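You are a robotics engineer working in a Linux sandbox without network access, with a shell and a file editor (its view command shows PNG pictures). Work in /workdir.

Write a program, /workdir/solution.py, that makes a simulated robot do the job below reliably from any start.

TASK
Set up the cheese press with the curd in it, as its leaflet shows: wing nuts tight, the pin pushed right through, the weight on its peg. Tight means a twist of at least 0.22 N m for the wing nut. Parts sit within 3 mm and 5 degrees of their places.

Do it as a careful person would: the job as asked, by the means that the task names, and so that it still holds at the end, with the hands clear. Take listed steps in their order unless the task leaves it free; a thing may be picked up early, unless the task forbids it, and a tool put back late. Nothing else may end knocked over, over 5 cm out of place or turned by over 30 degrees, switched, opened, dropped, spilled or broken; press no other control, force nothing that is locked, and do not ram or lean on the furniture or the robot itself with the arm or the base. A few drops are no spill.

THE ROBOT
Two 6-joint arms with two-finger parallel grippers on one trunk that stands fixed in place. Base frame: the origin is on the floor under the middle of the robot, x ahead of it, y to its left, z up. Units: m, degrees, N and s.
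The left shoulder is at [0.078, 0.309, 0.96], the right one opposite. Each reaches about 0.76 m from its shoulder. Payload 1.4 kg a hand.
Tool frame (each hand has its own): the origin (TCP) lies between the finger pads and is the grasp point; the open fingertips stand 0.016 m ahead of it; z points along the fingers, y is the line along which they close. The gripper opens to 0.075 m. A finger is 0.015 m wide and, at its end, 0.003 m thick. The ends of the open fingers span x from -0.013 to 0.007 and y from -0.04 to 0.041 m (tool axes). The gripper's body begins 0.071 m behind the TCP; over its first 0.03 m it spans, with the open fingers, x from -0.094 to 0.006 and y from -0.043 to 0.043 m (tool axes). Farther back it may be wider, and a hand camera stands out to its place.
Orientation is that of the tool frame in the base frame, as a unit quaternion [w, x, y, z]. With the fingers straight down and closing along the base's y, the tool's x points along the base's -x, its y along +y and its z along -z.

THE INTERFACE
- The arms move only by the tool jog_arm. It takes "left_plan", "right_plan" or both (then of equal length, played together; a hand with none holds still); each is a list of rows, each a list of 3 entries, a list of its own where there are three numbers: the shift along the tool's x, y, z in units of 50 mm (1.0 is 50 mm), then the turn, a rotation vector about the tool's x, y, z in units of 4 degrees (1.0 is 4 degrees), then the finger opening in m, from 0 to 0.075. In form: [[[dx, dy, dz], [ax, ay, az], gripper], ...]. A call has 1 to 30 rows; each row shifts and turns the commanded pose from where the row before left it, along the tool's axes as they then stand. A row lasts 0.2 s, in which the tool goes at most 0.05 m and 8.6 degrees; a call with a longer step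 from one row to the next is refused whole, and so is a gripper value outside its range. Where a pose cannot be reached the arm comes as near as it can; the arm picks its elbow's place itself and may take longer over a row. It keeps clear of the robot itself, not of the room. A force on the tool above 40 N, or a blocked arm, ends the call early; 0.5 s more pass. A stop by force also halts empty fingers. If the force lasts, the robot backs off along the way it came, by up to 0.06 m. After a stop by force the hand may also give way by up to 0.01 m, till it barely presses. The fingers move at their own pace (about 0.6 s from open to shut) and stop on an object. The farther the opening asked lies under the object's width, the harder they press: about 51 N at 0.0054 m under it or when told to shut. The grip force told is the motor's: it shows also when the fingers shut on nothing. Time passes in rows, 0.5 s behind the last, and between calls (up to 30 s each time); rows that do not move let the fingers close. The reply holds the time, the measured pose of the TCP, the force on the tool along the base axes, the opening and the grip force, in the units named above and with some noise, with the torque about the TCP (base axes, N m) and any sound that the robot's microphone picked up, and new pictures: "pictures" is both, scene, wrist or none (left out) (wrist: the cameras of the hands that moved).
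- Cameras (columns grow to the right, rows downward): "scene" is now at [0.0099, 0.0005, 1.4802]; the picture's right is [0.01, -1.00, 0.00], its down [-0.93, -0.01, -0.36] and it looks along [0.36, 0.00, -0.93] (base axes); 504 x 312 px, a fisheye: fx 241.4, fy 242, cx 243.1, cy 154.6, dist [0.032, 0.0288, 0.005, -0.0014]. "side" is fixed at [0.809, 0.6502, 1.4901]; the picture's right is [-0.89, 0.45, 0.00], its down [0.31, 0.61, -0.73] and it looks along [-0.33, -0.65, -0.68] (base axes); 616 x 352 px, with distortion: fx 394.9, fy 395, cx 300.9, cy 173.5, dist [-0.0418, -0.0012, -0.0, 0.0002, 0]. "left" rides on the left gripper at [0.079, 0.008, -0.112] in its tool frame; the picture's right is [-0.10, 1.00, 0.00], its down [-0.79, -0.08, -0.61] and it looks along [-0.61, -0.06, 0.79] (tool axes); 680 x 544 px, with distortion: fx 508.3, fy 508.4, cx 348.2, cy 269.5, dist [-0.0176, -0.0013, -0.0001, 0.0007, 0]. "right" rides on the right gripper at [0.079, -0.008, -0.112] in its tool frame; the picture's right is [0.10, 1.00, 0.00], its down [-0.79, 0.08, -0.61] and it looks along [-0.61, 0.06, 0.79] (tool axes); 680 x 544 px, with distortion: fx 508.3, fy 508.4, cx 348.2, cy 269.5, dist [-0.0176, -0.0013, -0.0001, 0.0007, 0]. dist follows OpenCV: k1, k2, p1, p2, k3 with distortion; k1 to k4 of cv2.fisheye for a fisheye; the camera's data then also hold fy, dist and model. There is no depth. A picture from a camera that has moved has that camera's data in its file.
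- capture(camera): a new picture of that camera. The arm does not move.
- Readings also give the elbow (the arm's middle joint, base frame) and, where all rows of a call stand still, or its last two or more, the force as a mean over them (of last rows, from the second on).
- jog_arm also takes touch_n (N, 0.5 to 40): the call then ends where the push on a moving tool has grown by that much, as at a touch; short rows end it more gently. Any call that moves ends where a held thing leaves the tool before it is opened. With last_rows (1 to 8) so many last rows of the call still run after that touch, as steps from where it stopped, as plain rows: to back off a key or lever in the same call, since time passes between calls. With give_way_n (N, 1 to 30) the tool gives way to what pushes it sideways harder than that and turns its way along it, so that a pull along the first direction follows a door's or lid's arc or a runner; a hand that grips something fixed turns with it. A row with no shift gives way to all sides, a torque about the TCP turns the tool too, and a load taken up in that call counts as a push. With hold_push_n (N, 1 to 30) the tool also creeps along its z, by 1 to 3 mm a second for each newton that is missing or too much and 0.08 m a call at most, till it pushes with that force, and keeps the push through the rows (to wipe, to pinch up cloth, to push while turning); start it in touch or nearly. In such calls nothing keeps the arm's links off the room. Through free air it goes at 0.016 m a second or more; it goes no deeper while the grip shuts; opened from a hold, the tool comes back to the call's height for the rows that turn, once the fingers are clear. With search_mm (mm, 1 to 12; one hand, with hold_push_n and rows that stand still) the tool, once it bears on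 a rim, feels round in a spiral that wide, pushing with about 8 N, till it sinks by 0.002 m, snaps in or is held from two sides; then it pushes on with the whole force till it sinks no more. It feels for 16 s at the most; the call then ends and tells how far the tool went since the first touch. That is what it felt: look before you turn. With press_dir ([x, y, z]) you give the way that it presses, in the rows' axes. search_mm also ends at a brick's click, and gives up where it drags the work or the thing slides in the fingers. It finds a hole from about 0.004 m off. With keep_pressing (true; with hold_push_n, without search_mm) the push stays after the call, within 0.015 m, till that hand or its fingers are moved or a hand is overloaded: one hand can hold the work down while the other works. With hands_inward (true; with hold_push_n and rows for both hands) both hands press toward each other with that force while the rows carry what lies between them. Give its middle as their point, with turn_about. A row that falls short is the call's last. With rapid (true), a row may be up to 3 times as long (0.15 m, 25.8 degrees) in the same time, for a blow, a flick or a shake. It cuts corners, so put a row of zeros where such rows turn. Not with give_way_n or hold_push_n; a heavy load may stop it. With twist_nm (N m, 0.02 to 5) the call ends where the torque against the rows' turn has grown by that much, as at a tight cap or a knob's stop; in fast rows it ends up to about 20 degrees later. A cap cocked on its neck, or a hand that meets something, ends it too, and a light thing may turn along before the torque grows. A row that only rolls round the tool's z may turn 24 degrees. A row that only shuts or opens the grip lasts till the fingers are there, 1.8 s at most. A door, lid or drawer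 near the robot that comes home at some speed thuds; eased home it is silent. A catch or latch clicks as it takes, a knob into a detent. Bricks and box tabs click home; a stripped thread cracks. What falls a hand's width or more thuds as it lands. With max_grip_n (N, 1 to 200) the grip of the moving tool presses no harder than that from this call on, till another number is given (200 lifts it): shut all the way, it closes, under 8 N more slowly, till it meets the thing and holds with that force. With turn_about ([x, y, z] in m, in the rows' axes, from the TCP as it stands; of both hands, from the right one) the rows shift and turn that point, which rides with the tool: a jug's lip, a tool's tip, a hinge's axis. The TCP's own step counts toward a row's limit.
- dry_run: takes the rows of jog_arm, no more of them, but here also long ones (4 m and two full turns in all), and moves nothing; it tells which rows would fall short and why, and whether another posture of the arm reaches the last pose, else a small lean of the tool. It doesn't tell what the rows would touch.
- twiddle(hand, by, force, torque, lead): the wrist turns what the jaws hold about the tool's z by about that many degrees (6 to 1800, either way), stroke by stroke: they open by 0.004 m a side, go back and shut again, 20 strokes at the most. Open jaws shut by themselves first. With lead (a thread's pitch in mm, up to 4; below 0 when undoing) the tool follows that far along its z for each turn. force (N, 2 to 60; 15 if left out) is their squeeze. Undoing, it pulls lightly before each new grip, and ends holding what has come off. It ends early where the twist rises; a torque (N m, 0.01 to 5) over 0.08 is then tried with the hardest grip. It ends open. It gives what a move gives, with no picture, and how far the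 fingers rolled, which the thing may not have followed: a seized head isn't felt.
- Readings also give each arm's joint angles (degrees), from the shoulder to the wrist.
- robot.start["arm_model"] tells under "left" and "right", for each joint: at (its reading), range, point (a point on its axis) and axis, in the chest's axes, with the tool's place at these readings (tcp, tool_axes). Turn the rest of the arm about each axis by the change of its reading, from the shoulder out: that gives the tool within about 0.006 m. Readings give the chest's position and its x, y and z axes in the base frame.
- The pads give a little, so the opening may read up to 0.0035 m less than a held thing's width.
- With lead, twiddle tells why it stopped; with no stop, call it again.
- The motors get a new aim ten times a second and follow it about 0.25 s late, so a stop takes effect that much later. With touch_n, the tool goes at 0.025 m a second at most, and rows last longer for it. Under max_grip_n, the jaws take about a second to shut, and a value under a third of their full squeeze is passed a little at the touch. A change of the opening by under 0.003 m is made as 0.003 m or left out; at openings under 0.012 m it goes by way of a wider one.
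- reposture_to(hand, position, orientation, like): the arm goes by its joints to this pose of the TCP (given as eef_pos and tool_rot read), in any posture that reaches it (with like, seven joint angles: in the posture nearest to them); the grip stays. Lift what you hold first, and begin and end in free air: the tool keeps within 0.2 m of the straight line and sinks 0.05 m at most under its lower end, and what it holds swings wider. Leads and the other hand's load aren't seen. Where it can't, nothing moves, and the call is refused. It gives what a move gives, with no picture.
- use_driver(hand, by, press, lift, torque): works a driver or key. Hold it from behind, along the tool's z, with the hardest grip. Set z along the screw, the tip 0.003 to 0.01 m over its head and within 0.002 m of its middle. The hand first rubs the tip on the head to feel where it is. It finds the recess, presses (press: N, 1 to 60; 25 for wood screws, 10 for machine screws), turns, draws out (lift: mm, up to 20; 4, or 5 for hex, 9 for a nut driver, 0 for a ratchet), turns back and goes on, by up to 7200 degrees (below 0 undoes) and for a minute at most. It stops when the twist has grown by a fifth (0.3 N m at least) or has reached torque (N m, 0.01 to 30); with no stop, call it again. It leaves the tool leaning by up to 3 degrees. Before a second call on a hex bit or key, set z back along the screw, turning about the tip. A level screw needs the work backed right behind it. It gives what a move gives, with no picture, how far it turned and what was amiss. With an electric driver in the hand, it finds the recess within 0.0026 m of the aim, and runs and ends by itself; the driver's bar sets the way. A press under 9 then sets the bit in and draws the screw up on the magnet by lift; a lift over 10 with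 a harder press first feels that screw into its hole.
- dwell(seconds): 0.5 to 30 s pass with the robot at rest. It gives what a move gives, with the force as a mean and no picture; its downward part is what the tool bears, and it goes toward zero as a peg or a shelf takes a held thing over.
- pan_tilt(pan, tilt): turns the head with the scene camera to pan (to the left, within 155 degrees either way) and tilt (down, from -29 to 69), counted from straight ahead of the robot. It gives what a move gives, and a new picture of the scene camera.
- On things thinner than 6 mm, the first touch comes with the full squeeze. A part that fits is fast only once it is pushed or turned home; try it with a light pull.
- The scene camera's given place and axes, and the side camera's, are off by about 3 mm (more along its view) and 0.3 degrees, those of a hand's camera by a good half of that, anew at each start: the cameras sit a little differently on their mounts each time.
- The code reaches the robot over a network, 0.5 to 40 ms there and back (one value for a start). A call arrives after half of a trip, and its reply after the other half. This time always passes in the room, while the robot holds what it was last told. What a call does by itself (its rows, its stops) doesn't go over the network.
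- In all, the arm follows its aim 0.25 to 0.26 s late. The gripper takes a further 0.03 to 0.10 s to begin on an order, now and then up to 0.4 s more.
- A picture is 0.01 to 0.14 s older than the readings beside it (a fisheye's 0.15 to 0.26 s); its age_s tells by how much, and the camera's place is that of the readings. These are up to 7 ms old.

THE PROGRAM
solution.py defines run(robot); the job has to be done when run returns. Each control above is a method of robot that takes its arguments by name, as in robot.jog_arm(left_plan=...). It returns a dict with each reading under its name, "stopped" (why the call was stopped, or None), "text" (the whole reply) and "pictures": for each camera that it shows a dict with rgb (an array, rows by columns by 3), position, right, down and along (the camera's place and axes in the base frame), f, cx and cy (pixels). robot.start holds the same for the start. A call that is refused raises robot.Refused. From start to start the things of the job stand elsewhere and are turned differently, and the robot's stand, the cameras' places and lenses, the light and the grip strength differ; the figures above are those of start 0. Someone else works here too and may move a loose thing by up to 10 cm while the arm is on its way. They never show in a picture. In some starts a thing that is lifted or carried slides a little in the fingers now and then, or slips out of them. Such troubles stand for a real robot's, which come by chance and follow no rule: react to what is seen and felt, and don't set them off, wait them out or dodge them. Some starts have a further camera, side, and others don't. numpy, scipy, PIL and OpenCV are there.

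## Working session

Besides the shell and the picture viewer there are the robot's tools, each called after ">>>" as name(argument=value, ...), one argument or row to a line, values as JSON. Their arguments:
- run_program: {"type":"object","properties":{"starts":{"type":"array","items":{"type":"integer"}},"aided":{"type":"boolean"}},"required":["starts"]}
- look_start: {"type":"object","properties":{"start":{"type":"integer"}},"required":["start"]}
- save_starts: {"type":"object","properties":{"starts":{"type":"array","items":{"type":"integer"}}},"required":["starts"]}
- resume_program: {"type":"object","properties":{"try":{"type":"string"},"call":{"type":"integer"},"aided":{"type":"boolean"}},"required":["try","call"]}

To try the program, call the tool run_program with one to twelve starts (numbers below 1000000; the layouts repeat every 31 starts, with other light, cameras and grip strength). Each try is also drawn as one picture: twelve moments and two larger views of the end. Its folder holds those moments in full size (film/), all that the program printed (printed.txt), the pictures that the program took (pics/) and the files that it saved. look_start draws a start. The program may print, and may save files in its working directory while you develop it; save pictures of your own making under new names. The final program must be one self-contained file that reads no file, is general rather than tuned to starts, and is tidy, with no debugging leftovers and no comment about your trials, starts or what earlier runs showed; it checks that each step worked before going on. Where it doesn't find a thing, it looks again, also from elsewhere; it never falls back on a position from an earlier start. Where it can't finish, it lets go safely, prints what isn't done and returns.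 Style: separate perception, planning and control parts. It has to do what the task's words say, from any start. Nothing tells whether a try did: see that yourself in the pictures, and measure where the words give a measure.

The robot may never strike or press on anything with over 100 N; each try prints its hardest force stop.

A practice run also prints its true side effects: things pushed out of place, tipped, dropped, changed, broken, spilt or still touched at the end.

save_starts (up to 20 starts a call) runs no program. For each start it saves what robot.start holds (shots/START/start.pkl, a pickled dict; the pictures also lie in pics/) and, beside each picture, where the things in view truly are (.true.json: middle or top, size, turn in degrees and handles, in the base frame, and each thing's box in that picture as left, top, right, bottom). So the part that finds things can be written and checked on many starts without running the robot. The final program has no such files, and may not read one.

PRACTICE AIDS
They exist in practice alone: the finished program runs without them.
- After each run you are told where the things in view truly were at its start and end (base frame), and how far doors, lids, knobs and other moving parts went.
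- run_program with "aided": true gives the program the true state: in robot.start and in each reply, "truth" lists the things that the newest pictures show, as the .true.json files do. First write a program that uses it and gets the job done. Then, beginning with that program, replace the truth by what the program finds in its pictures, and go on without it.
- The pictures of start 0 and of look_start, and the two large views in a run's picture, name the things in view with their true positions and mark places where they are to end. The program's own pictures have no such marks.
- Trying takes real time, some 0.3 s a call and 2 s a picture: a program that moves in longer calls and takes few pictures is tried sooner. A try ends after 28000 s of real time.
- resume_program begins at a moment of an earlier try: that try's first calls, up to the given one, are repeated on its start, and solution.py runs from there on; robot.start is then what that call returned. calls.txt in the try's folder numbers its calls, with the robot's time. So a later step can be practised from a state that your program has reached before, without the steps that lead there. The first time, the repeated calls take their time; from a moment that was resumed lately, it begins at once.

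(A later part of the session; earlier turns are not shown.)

>>> resume_program(
  try="034_start2",
  call=1183,
)

```text
start 2: the program ran to its end; ended at 2270 s after 68 calls; force stops 0; side effects: press pin is still touched; picture: runs/049_start2/film.png
truly, at the start (base frame, m): cheese press base middle [0.475, 0.031, 0.817], turned 2.0 degrees; whey dish middle [0.524, 0.464, 0.758], turned 95.0 degrees; cheese mould middle [0.442, 0.224, 0.776], turned -3.0 degrees; cheese curd middle [0.389, 0.327, 0.77], turned -45.0 degrees; round follower middle [0.28, 0.191, 0.763], turned -31.0 degrees; press pillar middle [0.369, 0.4, 0.796], turned -106.0 degrees; press pillar middle [0.279, 0.333, 0.796], turned -66.0 degrees; press bridge middle [0.536, -0.339, 0.78], turned 92.0 degrees; press plunger middle [0.597, 0.189, 0.769], turned 9.0 degrees; press lever middle [0.605, -0.324, 0.769], turned 79.0 degrees; pivot pin middle [0.316, -0.29, 0.754], turned -75.0 degrees; iron weight middle [0.326, -0.423, 0.764], turned 152.0 degrees; wing nut middle [0.457, -0.232, 0.759], turned 20.0 degrees; wing nut middle [0.445, -0.376, 0.759], turned -7.0 degrees; curd board middle [0.431, 0.321, 0.753], turned -87.0 degrees; lever board middle [0.472, -0.322, 0.745], turned -88.0 degrees
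truly, at the end (base frame, m): cheese press base middle [0.37, 0.077, 0.818], turned 6.0 degrees; whey dish middle [0.336, 0.074, 0.777], turned 42.0 degrees; cheese mould middle [0.335, 0.076, 0.798], turned -45.0 degrees; round follower middle [0.335, 0.076, 0.828], turned -40.0 degrees; press pillar middle [0.423, 0.083, 0.815], turned -144.0 degrees; press pillar middle [0.248, 0.062, 0.813], turned -132.0 degrees; press bridge middle [0.334, 0.074, 0.89], turned 6.0 degrees; press plunger middle [0.334, 0.074, 0.87], turned 32.0 degrees; press lever middle [0.401, 0.084, 0.917], turned 7.0 degrees; pivot pin middle [0.301, 0.051, 0.909], turned 7.0 degrees; iron weight middle [0.326, -0.423, 0.764], turned 152.0 degrees; wing nut middle [0.247, 0.065, 0.884], turned 136.0 degrees; wing nut middle [0.422, 0.085, 0.885], turned -108.0 degrees; curd board middle [0.431, 0.321, 0.753], turned -87.0 degrees; separator leaflet middle [0.824, 0.285, 0.873], turned -90.0 degrees; lever board middle [0.472, -0.322, 0.745], turned -88.0 degrees
resume /workdir/runs/034_start2/ck_2132.9_pinhover.pkl 2132.9 off 0.2 mm
2142 free v1 p tip [-0.3 -6.7 -2.1] lean [-0.5  0.5] base [0.1 0.1 6.7] y -1.7
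2142 free v2 p tip [-0.3 -6.7 -2. ] lean [-0.4  0.3] base [0.1 0.1 6.7] y -1.7
2151 0 peck v3 p tip [ 0.4  1.7 -0.7] lean [-0.1 -0.7] base [-1.3 -0.5  6.8] y 11.6
2156 1 peck v4 p tip [ 0.2  1.4 -0.4] lean [-0.1 -1. ] base [-1.5 -0.5  6.7] y 11.6
2164 low 0 v5 p tip [ 0.2  5.9 -1.2] lean [ 0.1 -0.8] base [-1.5 -0.3  6.7] y 16.4
2164       hole [0.5 0.5 1.8] peg [ 0.2 -1.8 -7.4]
2171 low 0 v6 p tip [ 0.2  9.  -1.8] lean [ 0.4 -0.5] base [-1.5 -0.4  6.7] y 19.7
2171       hole [0.5 0.7 1.9] peg [ 0.3 -1.5 -7.6]
2178 low 0 v7 p tip [ 0.2  9.  -2. ] lean [0.1 0.2] base [-1.5 -0.4  6.7] y 20.0
2178       hole [0.6 0.9 1.8] peg [ 0.4  0.8 -7.5]
2186 low 3 v8 p tip [ 0.1  9.1 -1.5] lean [ 0.1 -2.6] base [-1.4 -0.3  6.8] y 19.7
2186       hole [0.6 0.9 1.8] peg [ 0.4  0.8 -7.5]
2193 low 5 v9 p tip [-0.2  9.3 -0.3] lean [ 0.2 -4.8] base [-1.5 -0.3  6.9] y 19.7
2193       hole [0.4 0.9 1.8] peg [ 0.2  0.7 -7.3]
2200 low 7 v10  tip [-0.2  9.2  0.8] lean [ 0.3 -6.6] base [-1.3 -0.3  6.9] y 19.6
2200       hole [0.4 0.9 1.8] peg [ 0.2  0.7 -7.4]
2207 take 4 5.444352862966687
2218       hole [0.9 0.3 2.1] peg [ 0.7  1.1 -7.5]
2221       hole [0.5 0.3 1.5] peg [ 0.3  1.  -8.5]
2230       hole [ 1.4  0.5 -4.4] peg [1.3 0.6 1.1]
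2237 both 0 v15  tip [ 0.4 12.3 -2.5] lean [ 0.5 -0.2] base [-1.3 -0.5  6.7] y 23.2
2237       hole [ 0.9  0.3 -4.8] peg [ 0.9 -0.1  0.2]
2248 on v16  tip [ 0.2 14.7 -2. ] lean [ 0.5 -0.2] base [-1.3 -0.5  6.7] y 26.3
2255 on v17  tip [ 0.  17.4 -1.9] lean [ 0.4 -0.2] base [-1.3 -0.5  6.6] y 28.9
2262 on v18  tip [-0.5 20.3 -1.7] lean [ 0.4 -0.3] base [-1.3 -0.6  6.7] y 31.8
2270 on v19  tip [-0.2 23.2 -1.8] lean [ 0.1 -0.4] base [-1.3 -0.5  6.7] y 34.9
2270 TROUBLE the right arm does not reach t: 2269.6
left_eef_pos: [0.4947, 0.1118, 0.9795]
left_tool_rot: [0.138, 0.686, -0.668, 0.252]
left_wrist_force: [1.6, -0.5, -2.5]
left_wrist_torque: [
```

```bash
cd /workdir
python - <<'EOF'
import sys; sys.path.insert(0,'/workdir/dev')
from ed import *
sub('10','STUDS = ','FEET = grid(both(130), both(48), [0])\nSTUDS = ')
cut('52','def skewed(','SQUEEZE =','''def skewed(point, closing, width, bite, cost=3, margin=9, skews=(-38, -20, 20, 38)):
    return [Pinch(point, closing, width, bite, cost + abs(skew) / 10, margin, skew, False) for skew in skews]


def peg_pinches(cost):
    return [Pinch((LEVER_PEG, 0, 31), rotation(Z * yaw * DEG) @ X, 8, 6, cost + abs(yaw) / 40, exact=False)
            for yaw in (0, -30, 30, -60, 60, 90)]


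PINCHES = {
    "base": [Pinch((0, 0, z), Y, 8, 13, z / 12, 12) for z in (60, 80, 95, 110)],
    "dish": [Pinch((0, 48.7, 13), Y, 3, 6, margin=6), *skewed((0, 48.7, 14), Y, 3, 5, 3, 8, (-15, -25, -35, -45))],
    "mould": [Pinch((0, 0, 38), Y, 67, 10), Pinch((31.7, 0, 44), X, 4, 8, 4)],
    "curd": [Pinch((0, 0, 32), Y, 54, 5), Pinch((0, 0, 20), Y, 54, 8, 4, exact=False)],
    "follower": [Pinch((0, 0, 21), Y, 28, 6), Pinch((0, 0, 7), Y, 58, 4, 4, 7, exact=False)],
    "pillar": [Pinch((0, 0, 72), Y, 26, 9), Pinch((0, 0, 55), Y, 26, 8, 1, 6), Pinch((0, 0, 82), Y, 26, 5, 2, 6)],
    "bridge": [Pinch((x, 0, 10), Y, 38, 6, abs(x + 5) / 30) for x in (-45, -5, 25, -70, 65)]
    + [Pinch((PIVOT[0], 0, 48), Y, 31, 10, 1), Pinch((10, 0, 8), Z, 16, 8, 2, exact=False)]
    + [Pinch((PIVOT[0], y, 48), X, 22, 8, 2) for y in both(11.5)],
    "nut": [Pinch((0, 0, 7), rotation(Z * yaw * DEG) @ Y, 17, 4.5, abs(yaw) / 20) for yaw in (0, -25, 25)]
    + [Pinch((0, 0, 13), X, 37, 5, 4, exact=False), Pinch((0, 0, 5.5), Z, 11, 5, 3, 6, exact=False),
       Pinch((0, 0, 8), Y, 17, 3, 3, 5, exact=False)],
    "plunger": [Pinch((0, 0, 51), Y, 22, 6.5), Pinch((0, 0, 51), Y, 22, 4.5, 1.5, 5),
                Pinch((0, 0, 28), Y, 14, 4, 3, 6, exact=False)],
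    "lever": [Pinch((x, 0, 13), Y, 14, 8, abs(x - 10) / 40) for x in (-30, 10, 50, 80)]
    + [Pinch((x, 0, 11), Z, 22, 4.5, 2 + abs(x) / 40, exact=False) for x in (0, -40, 40, -90, 75)]
    + [Pinch((x, 0, 13), Y, 14, 8, 4, exact=False) for x in (-70, -100)] + peg_pinches(4)
    + [pinch for x in (0, -80, 70) for pinch in skewed((x, 0, 14), Y, 14, 5, 3 + abs(x) / 40)
       + skewed((x, 0, 11), Z, 22, 2, 3 + abs(x) / 40)],
    "pin": [Pinch((0, 0, 12), Y, 16, 5.5), Pinch((0, 0, 12), X, 18.6, 5.5, 0.5), Pinch((0, 0, 12), X, 18.6, 4, 2, 5),
            Pinch((0, 0, -9.5), Z, 55, 3, 4, 7, exact=False)],
    "weight": [Pinch((0, 0, 16), Y, 44, 9), Pinch((0, 0, 16), Y, 44, 8, 1.5, 5)],
}
NUT_PINCHES = [PINCHES["nut"][0], Pinch((0, 0, 13), X, 37, 5, 2)]
LEVELLING_PINCHES = peg_pinches(0) + [Pinch((x, 0, 13), Y, 14, 7, 1.5) for x in (55, 78)]
''')
sub('52','FIRM_TWIST = 0.46\n','FIRM_TWIST = 0.26\nWRIGGLE = 15 * DEG\n')
cut('52','class Mover:','def rod_tops(','''class Mover:
    """Chooses the hand and the pinch that bring a part to a goal, by way of the table if need be."""

    def __init__(self, scene, postures, thing):
        self.scene, self.postures, self.thing, self.kind = scene, postures, thing, thing.kind
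        self.turns, self.placings = symmetries(thing.kind), {}

    def placing(self, hand, pinch, goal, rows):
        """For these holds of a pinch, the cost of the best way to the goal."""
        costs = self.placings.setdefault((hand, pinch, goal), np.full(len(pinch.holds), np.nan))
        new = rows[np.isnan(costs[rows])]
        if len(new):
            space = Space(self.scene, hand, self.postures, [self.thing], self.scene.press())
            costs[new] = goal.table(space, pinch.holds[new], pinch.width).min(axis=1)
        return pinch.cost + costs[rows]

    def takes(self, poses, goal):
        """For each pose of the part, the best take that brings it to the goal."""
        best, turned = [Take(np.inf)] * len(poses), (poses[:, None] @ self.turns).reshape(-1, 4, 4)
        for pinch, hand in itertools.product(PINCHES[self.kind], HANDS):
            if pinch.cost >= max(take.cost for take in best) or goal.exact and not pinch.exact:
                continue
            rows = pinch.clear_of(SHAPES[self.kind])
            if goal.exact:
                rows = rows[self.placing(hand, pinch, goal, rows) < np.inf]
            space = Space(self.scene, hand, self.postures, [self.thing], self.scene.things)
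            costs = pick_costs(space, turned, pinch.takes[rows], pinch.opening)
            rows, costs = (table[costs.min(axis=1) < np.inf] for table in (rows, costs))
            costs = (costs + self.placing(hand, pinch, goal, rows)[:, None]).reshape(-1, len(poses), len(self.turns))
            for i in np.flatnonzero(costs.min(axis=(0, 2), initial=np.inf) < [take.cost for take in best]):
                row, column = divmod(np.argmin(costs[:, i]), len(self.turns))
                best[i] = Take(costs[:, i].min(), hand, pinch, *(self.turns[column] @ tools[rows[row]]
                                                                 for tools in (pinch.takes, pinch.holds)))
        return best

    def stages(self, count):
        """Poses of the part on free and level places within reach."""
        scene, rng, found = self.scene, self.scene.rng, []
        space = Space(scene, "left", self.postures, [self.thing, *scene.all("board")])
        rests = [resting(self.kind, down) for down in STAGE_RESTS.get(self.kind, RESTS[self.kind][:1])]
        for place in rng.permutation(scene.cells(0.012)):
            if not 0.27 < min(norm(place - limb.chain.foot[:2]) for limb in scene.limbs.values()) < 0.56:
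                continue
            pose = shift([*place, scene.ground(place[None])[0]]) @ turn(Z * rng.uniform(0, 2 * np.pi))
            pose = pose @ rests[rng.integers(len(rests))]
            points = carry(pose, SHAPES[self.kind].sparse)
            rim = (points[:, None, :2] + grid(*[both(0.012)] * 2)).reshape(-1, 2)
            if rim[:, 0].min() > scene.table.near + 0.03 and np.ptp(scene.ground(rim)) == 0:
                points[:, 2] = np.maximum(points[:, 2], TABLE_TOP + 0.03)
                if space.distance(points).min() > 0.029 and scene.ground(rim)[0] < TABLE_TOP + 0.02:
                    found.append(pose)
            if len(found) == count:
                break
        if not found:
            raise Trouble(f"there is no room to put the {self.kind} down")
        return np.array(found)

    def staging(self, onward=None):
        """The goal of putting the part down: anywhere, or where it can be taken on to a further goal."""
        poses = self.stages(400 if onward and onward.exact and self.kind not in ROUND else 60)
        costs = np.array([take.cost + 3 for take in self.takes(poses, onward)]) if onward else np.zeros(len(poses))
        best, turns = np.argsort(costs)[:30 if self.kind in ROUND else 150], self.turns[::2 if self.kind in ROUND else 1]
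        return Goal((poses[best, None] @ turns).reshape(-1, 4, 4), Z * 0.03, np.repeat(costs[best], len(turns)))

    def plan(self, goal):
        """The first take, and the goal to which it goes: the given one, or a stage on the way there."""
        plans = []
        for good_enough in (11, 40, np.inf):
            goal = self.staging(goal) if plans else goal
            plans.append((self.takes(self.thing.pose()[None], goal)[0], goal))
            if min(take.cost for take, _ in plans) < good_enough:
                return min(plans, key=lambda plan: plan[0].cost)
        raise Trouble(f"no hand can take the {self.kind}")


class Turning:
    """Strokes that screw a nut down, from what each hold costs at each yaw of the nut on the base."""

    STEP, STEPS = 10 * DEG, 36

    def __init__(self, scene, postures, seat):
        down = scene.all("base")[0].pose() @ seat.pose @ shift(-Z * THREAD * MM)
        poses, self.takes = down @ turn(-Z * self.STEP * np.arange(self.STEPS)[:, None]), []
        for hand, pinch in itertools.product(HANDS, NUT_PINCHES):
            holds = pinch.holds[(pinch.holds[:, 2, 2] < -0.45) & (pinch.holds[:, :3, 1] @ pinch.closing > 0)]
            tools = poses @ holds[:, None]
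            costs = tool_costs(Space(scene, hand, postures, [seat.thing], scene.press()),
                               np.stack([tools, tools @ shift(-Z * (BACK + 0.015))], axis=2), pinch.opening)
            self.takes += [Take(row + pinch.cost, hand, pinch, hold, hold) for row, hold in zip(costs, holds)]

    def take(self, nut):
        """The take that begins the next stroke, and the angle from there to the stroke's end."""
        options = []
        for take, flip in itertools.product(self.takes, symmetries("nut")):
            first, past = divmod(-np.arctan2(*(nut.local() @ flip)[1::-1, 0]), self.STEP)
            worst = np.maximum.accumulate(np.roll(take.cost, -int(first))[:self.STEPS // 2 + 2])[2:]
            angles = self.STEP * (2 + np.arange(len(worst))) - past
            best = np.argmin((worst + 8) / angles)
            options.append((Take((worst[best] + 8) / angles[best], take.hand, take.pinch, *[flip @ take.hold] * 2),
                            angles[best]))
        take, angle = min(options, key=lambda option: option[0].cost)
        if take.cost == np.inf:
            raise Trouble("no hand can turn the nut")
        return take, angle


''')
sub('52','''        self.takes = turn(X * skew * DEG, self.point) @ self.holds
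''','''        self.takes = turn(X * skew * DEG, self.point) @ self.holds

    @functools.cache
    def clear_of(self, shape):
        """Which of the takes bring the open hand round the part without touching it."""
        probes = hand_probes(self.opening)
        gaps = [shape.distance(carry(self.takes, probes - Z * back)).min(axis=1) for back in np.linspace(0, BACK, 4)]
        return np.flatnonzero(np.min(gaps, axis=0) > 2 * MM)
''')
sub('00','import itertools','import functools\nimport itertools')
sub('52','BACK = 0.045','STAGE_RESTS = {"pillar": [-Z, X], "plunger": [X - 0.08 * Z], "nut": [-Z, Y]}\nBACK = 0.045')
cut('52','    def costs(self, poses):','    def gaps(','''    def costs(self, poses):
        """How poorly the base stands at each pose: its rods far from the arms, a foot at the table's edge."""
        reach = norm(rod_tops(poses)[..., None, :2] - self.arms).min(axis=-1)
        return (np.sum(np.maximum(reach - 0.42, 0) ** 2, axis=-1) / 0.03 ** 2
                + (np.maximum(0.008 - self.footing(poses), 0) / 0.002) ** 2)

    def footing(self, poses):
        """How far the nearest foot is from the table's edge."""
        return carry(poses, FEET * MM)[..., 0].min(axis=-1) - self.scene.table.near

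''')
sub('52','self.feet = np.array','self.arms = np.array')
sub('52','(poses[:, 0, 3] > self.scene.table.near + 0.04)','(self.footing(poses) > min(0.014, self.footing(pose)))')
sub('52','rim[rim[:, 2] < MM], 0.015) + Z * 0.006','rim[rim[:, 2] < 5 * MM], 0.015) + Z * 0.002')
EOF
./build.sh dev/harness.py dev/x_cache.py; export OMP_NUM_THREADS=1 OPENBLAS_NUM_THREADS=1
cat > tmp/two.sh <<'EOF'
#!/bin/bash
# two.sh SCRIPT [PATTERN]: run over all cached layouts on 2 CPUs
export OMP_NUM_THREADS=1 OPENBLAS_NUM_THREADS=1; cd /workdir
f() { for s in "$@"; do echo "${P//@/$s}"; done; }; P=${2:-@}
L=(${LAY:-$(ls tmp/j | grep survey | sed 's/.*start//' | sort -n)}); n=$(( (${#L[@]} + 1) / 2 ))
python $1 $(f ${L[@]:0:$n}) > tmp/o1.txt 2>&1 & python $1 $(f ${L[@]:$n}) > tmp/o2.txt 2>&1; wait; cat tmp/o1.txt tmp/o2.txt
EOF
chmod +x tmp/two.sh
python - <<'EOF'
import sys; sys.path.insert(0,'/workdir/dev')
from ed import *
sub('dev/x_cache.py',"'near', job.scene.table.near // MM,","'near', job.scene.table.near // MM, norm(rod_tops(b)[:, None, :2] - [(.06, .3), (.06, -.3)]).min(axis=1) // MM,")
EOF
./build.sh dev/harness.py dev/x_cache.py; tmp/two.sh dev/dry.py
```

```text
[ 426.06 -142.56] -67.0 near 306.0 [417. 401.] --- 0: t 34 cpu 2 done 0
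[420.9 -45.9] -78.0 near 326.0 [402. 424.] --- 1: t 63 cpu 9 done 0
[406.7  75.8] 10.0 near 253.0 [334. 451.] --- 2: t 34 cpu 2 done 0
[444.3  97.2] 31.0 near 294.0 [385. 463.] --- 3: t 60 cpu 12 done 0
[385.3  -6.3] 129.0 near 249.0 [450. 395.] --- 4: t 115 cpu 15 done 0
[413.6 -47.6] -90.0 near 298.0 [417. 406.] --- 5: t 40 cpu 2 done 0
eback (most recent call last):
  File "/workdir/dev/dry.py", line 39, in dry
    try: G['run'](robot)
         ~~~~~~~~^^^^^^^
  File "solution.py", line 2673, in run
    job.bring_base(); job.hands.park(); job.rig.reading = {k: v for k, v in job.rig.reading.items() if k != 'pictures'}
    ~~~~~~~~~~~~~~^^
  File "solution.py", line 2536, in bring_base
    self.hands.inspect(base, 0.06)
    ~~~~~~~~~~~~~~~~~~^^^^^^^^^^^^
  File "solution.py", line 2653, in g
    r = f(self, *a, **k); s = show(self, r, *a, **k)
  File "solution.py", line 2283, in inspect
    self.park(self.arms[other_than(arm.hand)])
    ~~~~~~~~~^^^^^^^^^^^^^^^^^^^^^^^^^^^^^^^^^
  File "solution.py", line 2248, in park
    self.move(arm, self.PARK)
    ~~~~~~~~~^^^^^^^^^^^^^^^^
  File "solution.py", line 2237, in move
    raise Trouble(f"the {arm.hand} arm finds no free way")
sol.Trouble: the right arm finds no free way

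--- 6: t 111 cpu 16 done 0
[ 441.5 -190. ] 3.0 near 294.0 [277. 447.] --- 7: t 62 cpu 6 done 0
  NO VIEWPOINT
  NO VIEWPOINT
  NO VIEWPOINT
Traceback (most recent call last):
  File "/workdir/dev/dry.py", line 39, in dry
    try: G['run'](robot)
         ~~~~~~~~^^^^^^^
  File "solution.py", line 2673, in run
    job.bring_base(); job.hands.park(); job.rig.reading = {k: v for k, v in job.rig.reading.items() if k != 'pictures'}
    ~~~~~~~~~~~~~~^^
  File "solution.py", line 2527, in bring_base
    self.hands.park()
    ~~~~~~~~~~~~~~~^^
  File "solution.py", line 2248, in park
    self.move(arm, self.PARK)
    ~~~~~~~~~^^^^^^^^^^^^^^^^
  File "solution.py", line 2237, in move
    raise Trouble(f"the {arm.hand} arm finds no free way")
sol.Trouble: the left arm finds no free way

--- 8: t 48 cpu 26 done 0
[ 473.1 -143.7] -1.0 near 326.0 [329. 490.] --- 9: t 38 cpu 7 done 0
[395.7  77.2] -103.0 near 302.0 [375. 424.] --- 11: t 32 cpu 3 done 0
[ 440.7 -135.7] 2.0 near 294.0 [302. 463.] --- 12: t 61 cpu 10 done 0
[443.66  86.06] -1.0 near 298.0 [335. 485.] --- 14: t 36 cpu 7 done 0
[397.   73.9] -136.0 near 249.0 [447. 398.] --- 15: t 30 cpu 3 done 0
[384.7 -33.6] 83.0 near 298.0 [341. 434.] --- 16: t 34 cpu 3 done 0
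[ 451.4 -239. ] 16.0 near 298.0 [273. 447.] --- 18: t 36 cpu 3 done 0
  NO VIEWPOINT
  NO VIEWPOINT
  NO VIEWPOINT
Traceback (most recent call last):
  File "/workdir/dev/dry.py", line 39, in dry
    try: G['run'](robot)
         ~~~~~~~~^^^^^^^
  File "solution.py", line 2673, in run
    job.bring_base(); job.hands.park(); job.rig.reading = {k: v for k, v in job.rig.reading.items() if k != 'pictures'}
    ~~~~~~~~~~~~~~^^
  File "solution.py", line 2527, in bring_base
    self.hands.park()
    ~~~~~~~~~~~~~~~^^
  File "solution.py", line 2248, in park
    self.move(arm, self.PARK)
    ~~~~~~~~~^^^^^^^^^^^^^^^^
  File "solution.py", line 2237, in move
    raise Trouble(f"the {arm.hand} arm finds no free way")
sol.Trouble: the left arm finds no free way

--- 19: t 79 cpu 34 done 0
[420.5 -63.5] -91.0 near 342.0 [433. 404.] --- 20: t 31 cpu 2 done 0
[405.8  81.5] 12.0 near 249.0 [332. 447.] --- 21: t 31 cpu 2 done 0
[ 408.2 -190.8] -91.0 near 249.0 [420. 352.] --- 26: t 30 cpu 3 done 0
[ 363.7 -140.5] -118.0 near 246.0 [450. 301.] --- 27: t 89 cpu 9 done 0
[402. -12.] 108.0 near 298.0 [418. 418.] --- 28: t 58 cpu 10 done 0
[479.8 -74.8] 126.0 near 334.0 [508. 471.] --- 29: t 142 cpu 18 done 0
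[401.6 -21.5] 104.0 near 302.0 [404. 426.] --- 30: t 37 cpu 2 done 0
```

```bash
cd /workdir; ls; wc -l src/* dev/*.py; cat build.sh; cat src/00_head.py
```

```text
__pycache__
build.sh
ck
dev
pics
runs
shots
solution.py
src
start0
tmp
   286 src/00_head.py
   115 src/10_parts.py
    97 src/15_chain.py
   139 src/20_frames.py
   254 src/22_view.py
   304 src/24_search.py
   160 src/26_scene.py
   164 src/50_space.py
   397 src/52_moves.py
   300 src/70_rig.py
   262 src/80_hands.py
    91 src/90_job.py
    45 dev/dry.py
    14 dev/ed.py
    29 dev/fake.py
   100 dev/harness.py
  2669 dev/hlib.py
    15 dev/hv.py
  2569 dev/lib.py
    18 dev/plot.py
    33 dev/viz.py
     6 dev/x_cache.py
    32 dev/x_ctl.py
    41 dev/x_ctl2.py
    25 dev/x_ctl3.py
    21 dev/x_ctl4.py
    20 dev/x_ctl5.py
    24 dev/x_guard.py
    18 dev/x_lever.py
    32 dev/x_nut.py
    48 dev/x_nut2.py
    50 dev/x_pin.py
    70 dev/x_pin2.py
    14 dev/x_run.py
    34 dev/x_survey.py
   150 dev/xlib.py
  8646 total
#!/bin/bash
# usage: build.sh [extra files...]  -> solution.py (src + extras); lib.py is src only
cd /workdir; cat src/*.py > dev/lib.py; cat src/*.py dev/harness.py > dev/hlib.py; cat src/*.py "$@" > solution.py; python -m py_compile solution.py
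"""Sets up the cheese press as its leaflet shows.

The file has five parts: geometry (shapes of the parts and of the robot), perception (where things
are), planning (how to take and place them), control (moving the arms) and the job itself.
Poses are 4x4 matrices; lengths are metres unless a table of sizes says millimetres.
"""
import contextlib
import functools
import itertools

import cv2
import numpy as np
from scipy.spatial import ConvexHull
from scipy.spatial.distance import cdist
from scipy.spatial.transform import Rotation

MM = 0.001
DEG = np.pi / 180
X, Y, Z = np.eye(3)
HANDS = ("left", "right")


class Trouble(Exception):
    """A step did not work out."""


def other_than(hand):
    return HANDS[hand == "left"]


# ======================================================================================
# Geometry
# ======================================================================================

def norm(v):
    return np.sqrt(np.sum(np.square(v), axis=-1))


def unit(v):
    return np.asarray(v) / np.maximum(norm(v), 1e-12)[..., None]


def rotation(vector):
    vector = np.asarray(vector, float)
    return Rotation.from_rotvec(vector.reshape(-1, 3)).as_matrix().reshape(vector.shape + (3,))


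def rotation_vector(matrix):
    return Rotation.from_matrix(matrix[..., :3, :3]).as_rotvec()


def pose_of(matrix=np.eye(3), place=(0, 0, 0)):
    matrix, place = np.asarray(matrix, float), np.asarray(place, float)
    out = np.zeros(np.broadcast_shapes(matrix.shape[:-2], place.shape[:-1]) + (4, 4))
    out[..., :3, :3], out[..., :3, 3], out[..., 3, 3] = matrix, place, 1
    return out


def shift(vector):
    return pose_of(place=vector)


def turn(vector, about=(0, 0, 0)):
    matrix, about = rotation(vector), np.asarray(about, float)
    return pose_of(matrix, about - (matrix @ about[..., None])[..., 0])


def inverse(pose):
    back = np.swapaxes(pose[..., :3, :3], -1, -2)
    return pose_of(back, -(back @ pose[..., :3, 3:])[..., 0])


def spin(pose, vectors):
    return vectors @ np.swapaxes(pose[..., :3, :3], -1, -2)


def carry(pose, points):
    points = np.asarray(points, float)
    return spin(pose, points) + (pose[..., None, :3, 3] if points.ndim > 1 else pose[..., :3, 3])


def angle_between(a, b):
    return np.arccos(np.clip(np.sum(unit(a) * unit(b), axis=-1), -1, 1))


def align(a, b):
    """The least rotation vector that turns direction a into direction b."""
    return unit(np.cross(a, b)) * angle_between(a, b)[..., None]


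def between(first, last, shares):
    """Poses on the straight way from one to another."""
    shares = np.asarray(shares)[:, None]
    turns = rotation(shares * rotation_vector(last @ inverse(first)))
    return pose_of(turns @ first[:3, :3], first[:3, 3] + shares * (last - first)[:3, 3])


def spaced(low, high, step):
    """Middles of the equal pieces, about step long, from low to high."""
    count = max(1, int(round(abs(high - low) / step)))
    return low + (high - low) * (np.arange(count) + 0.5) / count


def thinned(points, step):
    return points[np.unique(np.round(points / step), axis=0, return_index=True)[1]]


def grid(*axes):
    return np.array(list(itertools.product(*axes)), float)


class Hull:
    """A convex solid, given by its corners and the radius of its edges in millimetres."""

    def __init__(self, corners, stuff=None, soft=0.3):
        self.corners, self.stuff, self.soft = np.array(corners, float) * MM, stuff, soft * MM
        self.hull = ConvexHull(self.corners)
        self.planes = np.unique(self.hull.equations.round(7), axis=0)

    def distance(self, points):
        beyond = points @ self.planes[:, :3].T + self.planes[:, 3]
        return beyond.max(axis=-1)

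    def crossed(self, start, ray, grow):
        """Whether the stretches from start to start + ray pass through the solid."""
        room = grow - (start @ self.planes[:, :3].T + self.planes[:, 3])
        rate = ray @ self.planes[:, :3].T + 1e-12
        reach = room / rate
        return np.where(rate < 0, reach, 0).max(axis=1) < np.where(rate > 0, reach, 1).min(axis=1).clip(max=1)

    def edges(self, step):
        """Rows of point, tangent and the normals of the two faces that meet there."""
        hull, rows = self.hull, []
        for i, corners in enumerate(hull.simplices):
            for k, j in enumerate(hull.neighbors[i]):
                first, second = hull.equations[i, :3], hull.equations[j, :3]
                if i < j and first @ second < 0.999:
                    a, b = self.corners[np.delete(corners, k)]
                    rows += [[a + (b - a) * t, unit(b - a), first, second] for t in spaced(0, 1, step / norm(b - a))]
        return rows

    def stations(self, step):
        return []

    def skin(self, step):
        """Rows of point and normal, spread over the faces."""
        rows = []
        for plane in self.planes:
            normal = plane[:3]
            face = self.corners[np.abs(self.corners @ normal + plane[3]) < 1e-6]
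            u = unit(np.cross(normal, Z if abs(normal[2]) < 0.9 else X))
            v = np.cross(normal, u)
            flat = grid(*(spaced((face @ w).min(), (face @ w).max(), step) for w in (u, v)))
            points = flat @ [u, v] - plane[3] * normal
            rows += [[p, normal] for p in points[self.distance(points) < 1e-6]]
        return rows


class Tube:
    """A round solid with an optional bore, in millimetres, from low to high along its axis."""

    def __init__(self, diameter, low, high, stuff=None, bore=0, at=(0, 0, 0), axis=Z, soft=0.3):
        self.radius, self.bore, self.low, self.high = diameter / 2 * MM, bore / 2 * MM, low * MM, high * MM
        self.at, self.axis, self.stuff, self.soft = np.array(at, float) * MM, axis, stuff, soft * MM
        rim = self.spokes(self.radius, self.radius / 2) * self.radius
        self.corners = np.vstack([self.at + rim + axis * h for h in (self.low, self.high)])

    def spokes(self, radius, step):
        angles = spaced(0, 2 * np.pi, min(step / radius, 30 * DEG))[:, None]
        return np.cos(angles) * np.roll(self.axis, 1) + np.sin(angles) * np.roll(self.axis, 2)

    def distance(self, points):
        points = points - self.at
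        height = points @ self.axis
        out = np.sqrt(np.maximum(np.sum(points * points, axis=-1) - height * height, 0))
        across = np.maximum(out - self.radius, self.bore - out) if self.bore else out - self.radius
        along = np.maximum(self.low - height, height - self.high)
        return np.where((across > 0) & (along > 0), np.hypot(across, along), np.maximum(across, along))

    def crossed(self, start, ray, grow):
        start = start - self.at
        height, climb = start @ self.axis, ray @ self.axis + 1e-12
        ends = np.array([self.low - grow - height, self.high + grow - height]) / climb
        first, last = ends.min(axis=0).clip(min=0), ends.max(axis=0).clip(max=1)
        start, ray = start - height[:, None] * self.axis, ray - climb[:, None] * self.axis
        nearest = np.clip(-np.sum(start * ray, axis=1) / (np.sum(ray * ray, axis=1) + 1e-12), first, last)
        out = [norm(start + ray * t[:, None]) for t in (first, nearest, last)]
        hollow = np.maximum(out[0], out[2]) < self.bore - grow if self.bore else False
        return (first < last) & (out[1] < self.radius + grow) & ~np.asarray(hollow)

    def circles(self, radius, facing, step):
        return [[self.at + spoke * radius + self.axis * height, np.cross(self.axis, spoke), self.axis * side,
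                 spoke * facing]
                for height, side in ((self.low, -1), (self.high, 1)) for spoke in self.spokes(radius, step)]

    def edges(self, step):
        return self.circles(self.radius, 1, step) + (self.circles(self.bore, -1, step) if self.bore else [])

    def stations(self, step):
        """Rows of a point on the axis, the axis and the signed radius, for the two outlines."""
        return [np.r_[self.at + self.axis * h, self.axis, self.radius * side]
                for h in spaced(self.low + self.soft, self.high - self.soft, step) for side in (1, -1)]

    def skin(self, step):
        rows = [[self.at + spoke * radius + self.axis * h, spoke * facing]
                for radius, facing in ((self.radius, 1), (self.bore, -1)) if radius > step * (facing < 0)
                for h in spaced(self.low, self.high, step) for spoke in self.spokes(radius, step)]
        return rows + [[self.at + spoke * radius + self.axis * height, self.axis * side]
                       for height, side in ((self.low, -1), (self.high, 1))
                       for radius in spaced(self.bore, self.radius, step) for spoke in self.spokes(radius, step)]


class Ball:
    """A ball, in millimetres."""

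    WAYS = unit(grid([-1, 0, 1], [-1, 0, 1], [-1, 0, 1])[:13])

    def __init__(self, diameter, at, stuff=None):
        self.radius, self.at, self.stuff, self.soft = diameter / 2 * MM, np.array(at) * MM, stuff, 0
        self.corners = self.at + self.radius * np.vstack(both(self.WAYS))

    def distance(self, points):
        return norm(points - self.at) - self.radius

    def crossed(self, start, ray, grow):
        share = np.clip(np.sum((self.at - start) * ray, axis=1) / np.sum(ray * ray, axis=1), 0, 1)
        return self.distance(start + ray * share[:, None]) < grow

    def edges(self, step):
        return []

    def stations(self, step):
        return [np.r_[self.at, way, radius] for way in self.WAYS for radius in both(self.radius)]

    def skin(self, step):
        return []


def box(x, y, z, stuff=None, soft=0.3):
    return Hull(grid(x, y, z), stuff, soft)


def both(half):
    return -half, half


class Shape:
    """Solids and the holes through them, with the edges and surface points that pictures show.

    Marks are small spots of another stuff that tell which way round the shape lies. A shiny shape
    has its stuff's colour only where it faces up.
    """

    def __init__(self, solids, holes=(), step=4, marks=(), shiny=False):
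        self.solids, self.shiny, self.step, step = solids, shiny, step * MM, step * MM
        self.marks = [(np.array(point) * MM, stuff) for point, stuff in marks]
        self.corners = np.vstack([s.corners for s in solids])
        self.bounds = np.array([self.corners.min(axis=0), self.corners.max(axis=0)])
        self.middle = self.bounds.mean(axis=0)
        self.reach = norm(self.corners - self.middle).max()
        edges = [(row, s.soft) for s in solids for row in s.edges(step)]
        edges += [(row[:3] + row[2:3], 0) for hole in holes for row in hole.circles(hole.radius, -1, step / 2)]
        rows, softs = np.array([row for row, _ in edges]), np.array([soft for _, soft in edges])
        bare = self.distance(rows[:, 0] + 0.3 * MM * (rows[:, 2] + rows[:, 3])) > -0.1 * MM
        self.edges, self.softs = rows[bare], softs[bare]
        self.stations = np.array([row for s in solids for row in s.stations(step)]).reshape(-1, 7)
        skin = [(row, s.stuff) for s in solids for row in s.skin(1.5 * step)]
        rows, stuffs = np.array([row for row, _ in skin]), np.array([stuff for _, stuff in skin])
        bare = self.distance(rows[:, 0] + MM * rows[:, 1]) > 0.5 * MM
        for hole in holes:
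            bare &= hole.distance(rows[:, 0]) > MM
        self.skin, self.stuff = rows[bare], solids[0].stuff
        self.tinted = self.skin[stuffs[bare] == self.stuff]
        self.points = np.vstack([self.edges[:, 0], self.skin[:, 0]])
        self.sparse = thinned(self.points, 12 * MM)

    def distance(self, points):
        return np.min([s.distance(points) for s in self.solids], axis=0)

    def crossed(self, start, ray, grow):
        t = np.clip(np.sum((self.middle - start) * ray, axis=1) / np.sum(ray * ray, axis=1), 0, 1)
        near = norm(start + ray * t[:, None] - self.middle) < self.reach + grow
        if near.any():
            near[near] = np.any([s.crossed(start[near], ray[near], grow) for s in self.solids], axis=0)
        return near
```

```bash
cd /workdir; cat src/50_space.py
```

```text
# ======================================================================================
# Planning
# ======================================================================================

class Space:
    """The room as one arm has to keep clear of it.

    The table and the things that are seen from close by may be come nearer to: gaps to them count
    threefold. The other arm may be given further postures that it is going to take.
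    """

    FAR = 0.04

    def __init__(self, scene, hand, postures, without=(), close=(), later=()):
        self.scene, self.limb, self.nearer = scene, postures[hand].limb, 3 if close else 1
        self.chain = self.limb.chain
        other = postures[other_than(hand)]
        self.other = other.limb.chain, np.array([other.joints(), *later])
        self.bodies = [(t.shape, t.pose(postures), self.nearer if t in close or t.kind in FLAT else 1)
                       for t in scene.things if t.parent != hand and t not in without]

    def distance(self, points):
        """How far the points are from everything, up to FAR."""
        flat = points.reshape(-1, 3)
        gaps = np.minimum(self.scene.room_distance(flat, self.nearer), self.FAR)
        low, high = flat.min(axis=0) - self.FAR, flat.max(axis=0) + self.FAR
        for shape, pose, factor in self.bodies:
            corners, far = carry(pose, shape.corners), self.FAR / factor
            first, last = corners.min(axis=0), corners.max(axis=0)
            if np.all(first < high) and np.all(last > low):
                near = np.flatnonzero(np.all((flat > first - far) & (flat < last + far), axis=1))
                gaps[near] = np.minimum(gaps[near], factor * shape.distance(carry(inverse(pose), flat[near])))
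        return gaps.reshape(points.shape[:-1])

    def arm_room(self, joints):
        """Room round the forearm and wrist; the other arm is given a wide berth."""
        centres, radii = self.chain.balls(joints)
        apart = self.chain.apart(joints, *self.other).min(axis=1) - 0.03
        beside = np.min(self.scene.room_distance(centres) - radii, axis=-1)
        return np.minimum(apart, beside)

    def rod_room(self, tools):
        """Room between the palm and the rods, which are thin enough to pass between its probes."""
        rods = grid(RODS, [0], np.linspace(DECK, ROD_TOP - 4, 12)) * MM
        return np.min([factor * (PALM.distance(carry(inverse(tools) @ pose, rods)).min(axis=-1) - 0.004)
                       for shape, pose, factor in self.bodies if shape is SHAPES["base"]] + [np.ones(len(tools))], 0)

    def room(self, joints, probes):
        """The least gap at each posture; probes are points of the hand and its load in the tool frame."""
        gaps = [np.zeros(0)]
        for batch in np.array_split(joints, 1 + len(joints) * len(probes) // 60000) if len(joints) else ():
            tools = self.chain.tool(batch)
            gaps.append(np.min([self.distance(carry(tools, probes)).min(axis=-1), self.rod_room(tools),
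                                self.arm_room(batch)], axis=0))
        return np.concatenate(gaps)

    def sweep(self, first, last):
        """Postures about a centimetre apart on the straight line between two."""
        travel = np.abs(last - first) @ [0.5, 0.5, 0.4, 0.25, 0.2, 0.13]
        return np.linspace(first, last, int(travel / 0.015) + 2)

    def route(self, first, last, probes, margin=0.018):
        """Postures to pass on a free way between two, or None."""
        ends = self.chain.tool(np.array([first, last]))
        spare = self.room(np.array([first, last]), probes) - 2 * MM

        def free(stops):
            path = np.vstack([self.sweep(a, b) for a, b in zip(stops, stops[1:])])
            tools = self.chain.tool(path)
            away = norm(tools[:, None, :3, 3] - ends[:, :3, 3])
            return np.all(self.room(path, probes) > np.minimum(margin, np.min(spare + 0.2 * away, axis=1)))

        def raised(joints, tool):
            """The posture itself, and ones with the hand higher up and drawn in."""
            inward = unit((self.chain.foot - tool[:3, 3]) * [1, 1, 0])
            moves = [shift(Z * up + inward * back) @ turn(np.cross(Z, inward) * swing * DEG, tool[:3, 3]) @ tool
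                     for up, back, swing in ((0.05, 0, 0), (0.1, 0.03, 0), (0.1, 0, 20), (0.17, 0.06, 15),
                                             (0.24, 0.08, 30))]
            higher = self.chain.solve(np.array(moves))
            return [[]] + [[q] for q in higher[self.chain.spare(higher) > 2 * DEG]]

        ways = [[first, *up, *down, last] for up in raised(first, ends[0]) for down in raised(last, ends[1])]
        ways.sort(key=lambda stops: sum(len(self.sweep(a, b)) for a, b in zip(stops, stops[1:])))
        hubs = [np.r_[q[0], np.array([15, 75, 55, 90]) * DEG, q[5]] for q in (first, last)]
        ways += [[first, *up, *hubs, *down, last]
                 for up in raised(first, ends[0])[:3] for down in raised(last, ends[1])[:3]]
        return next((stops[1:] for stops in ways if free(stops)), None)


def hand_probes(gap, load=None):
    """Points on the hand, and on the thing that it holds, in the tool frame."""
    (palm, _), *fingers = hand_bodies(np.eye(4), gap)
    points = [thinned(palm.sparse, 0.022)] + [carry(pose, shape.sparse) for shape, pose in fingers]
    points += [carry(pose, shape.edges[shape.edges[:, 0, 2] > -0.015, 0]) for shape, pose in fingers]
    return np.vstack(points + ([carry(load.local(), load.shape.sparse)] if load else []))


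def effort(first, last):
    return np.abs(last - first) @ [1, 1, 1, 0.7, 0.7, 0.5]


def aimed_postures(limb, targets, distances, rng, wide=0.15):
    """Reachable postures whose hand camera looks at the targets from these distances."""
    count, chain = len(targets), limb.chain
    bearing = np.arctan2(*(targets - chain.foot)[:, 1::-1].T)
    yaw, pitch, lean = rng.uniform([-110, -30, -35], [110, 45, 35], (count, 3)).T * DEG
    axes = tool_axes(bearing + yaw, pitch, lean)
    mount = limb.camera.local()
    rays = unit(rng.uniform([-wide, -0.42, 1], [wide, -0.1, 1], (count, 3)))
    offsets = mount[:3, 3] + distances[:, None] * spin(mount, rays)
    joints = chain.solve(pose_of(axes, targets - (axes @ offsets[..., None])[..., 0]))
    radius = norm((chain.tool(np.nan_to_num(joints))[:, :3, 3] - chain.foot)[:, :2])
    return joints[(chain.spare(joints) > 7 * DEG) & (radius > 0.25) & (np.abs(joints[:, 0]) < 75 * DEG)]


def sight(limb, lens, joints, points):
    """How well the open hand's camera shows each point from each posture, 0 to 1, and from where."""
    tools = limb.chain.tool(joints)
    cameras = tools @ limb.camera.local()
    local = carry(inverse(cameras), points)
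    pixels = lens.project(local)
    mask = lens.covered([(shape, inverse(limb.camera.local()) @ pose)
                         for shape, pose in hand_bodies(np.eye(4), WIDE_OPEN)], 12)
    shown = lens.shows(pixels, 25) & (sample(mask, pixels, cv2.INTER_NEAREST) == 0)
    return shown * np.minimum(1, (0.33 / norm(local)) ** 2), unit(cameras[:, None, :3, 3] - points)


def survey_postures(space, lens, cells, start, count, rng):
    """Postures whose pictures together show the cells, from more than one side."""
    targets = cells[rng.integers(len(cells), size=4000)]
    joints = aimed_postures(space.limb, targets, rng.uniform(0.3, 0.48, len(targets)), rng)[:500]
    joints = joints[space.room(joints, hand_probes(WIDE_OPEN)) > 0.025]
    quality, ways = sight(space.limb, lens, joints, cells)
    quality = quality * np.clip(1.5 * ways[..., 2], 0, 1)
    chosen, want = [], np.ones(quality.shape)
    for _ in range(count):
        best = np.argmax(np.sum(quality * want, axis=1))
        alike = np.exp(-(angle_between(ways, ways[best]) / (20 * DEG)) ** 2)
        want *= 1 - np.sqrt(quality[best]) * (0.6 + 0.35 * alike)
        chosen.append(joints[best])
    ordered = [start]
    while chosen:
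        ordered.append(chosen.pop(int(np.argmin(effort(ordered[-1], np.array(chosen))))))
    return ordered[1:]



def viewpoints(space, lens, points, screens, eyes, rng, distances=(0.22, 0.33)):
    """Postures that show the points past the screens, the best first; they look across the eyes' way."""
    middle, count = points.mean(axis=0), 4000
    joints = aimed_postures(space.limb, np.tile(middle, (count, 1)), rng.uniform(*distances, count), rng, 0.45)
    joints = joints[space.arm_room(joints) > 0.03][:500]
    if not len(joints):
        return joints
    quality, ways = sight(space.limb, lens, joints, points)
    places = (space.chain.tool(joints) @ space.limb.camera.local())[:, :3, 3]
    merit = np.clip(4 * ways[:, 0, 2], 0, 1) / norm(places - middle) ** 0.7
    for eye in eyes:
        merit *= np.minimum(np.sin(angle_between(places - middle, eye - middle)), 0.93) + 0.05
    best = np.argsort(-merit * quality.mean(axis=1))[:300]
    best = best[space.room(joints[best], hand_probes(WIDE_OPEN)) > 0.03][:50]
    shown = [np.mean(quality[i] * in_sight(points, places[i], screens, 2 * MM)) for i in best]
    return joints[best[np.argsort(-merit[best] * np.square(shown))]]
```

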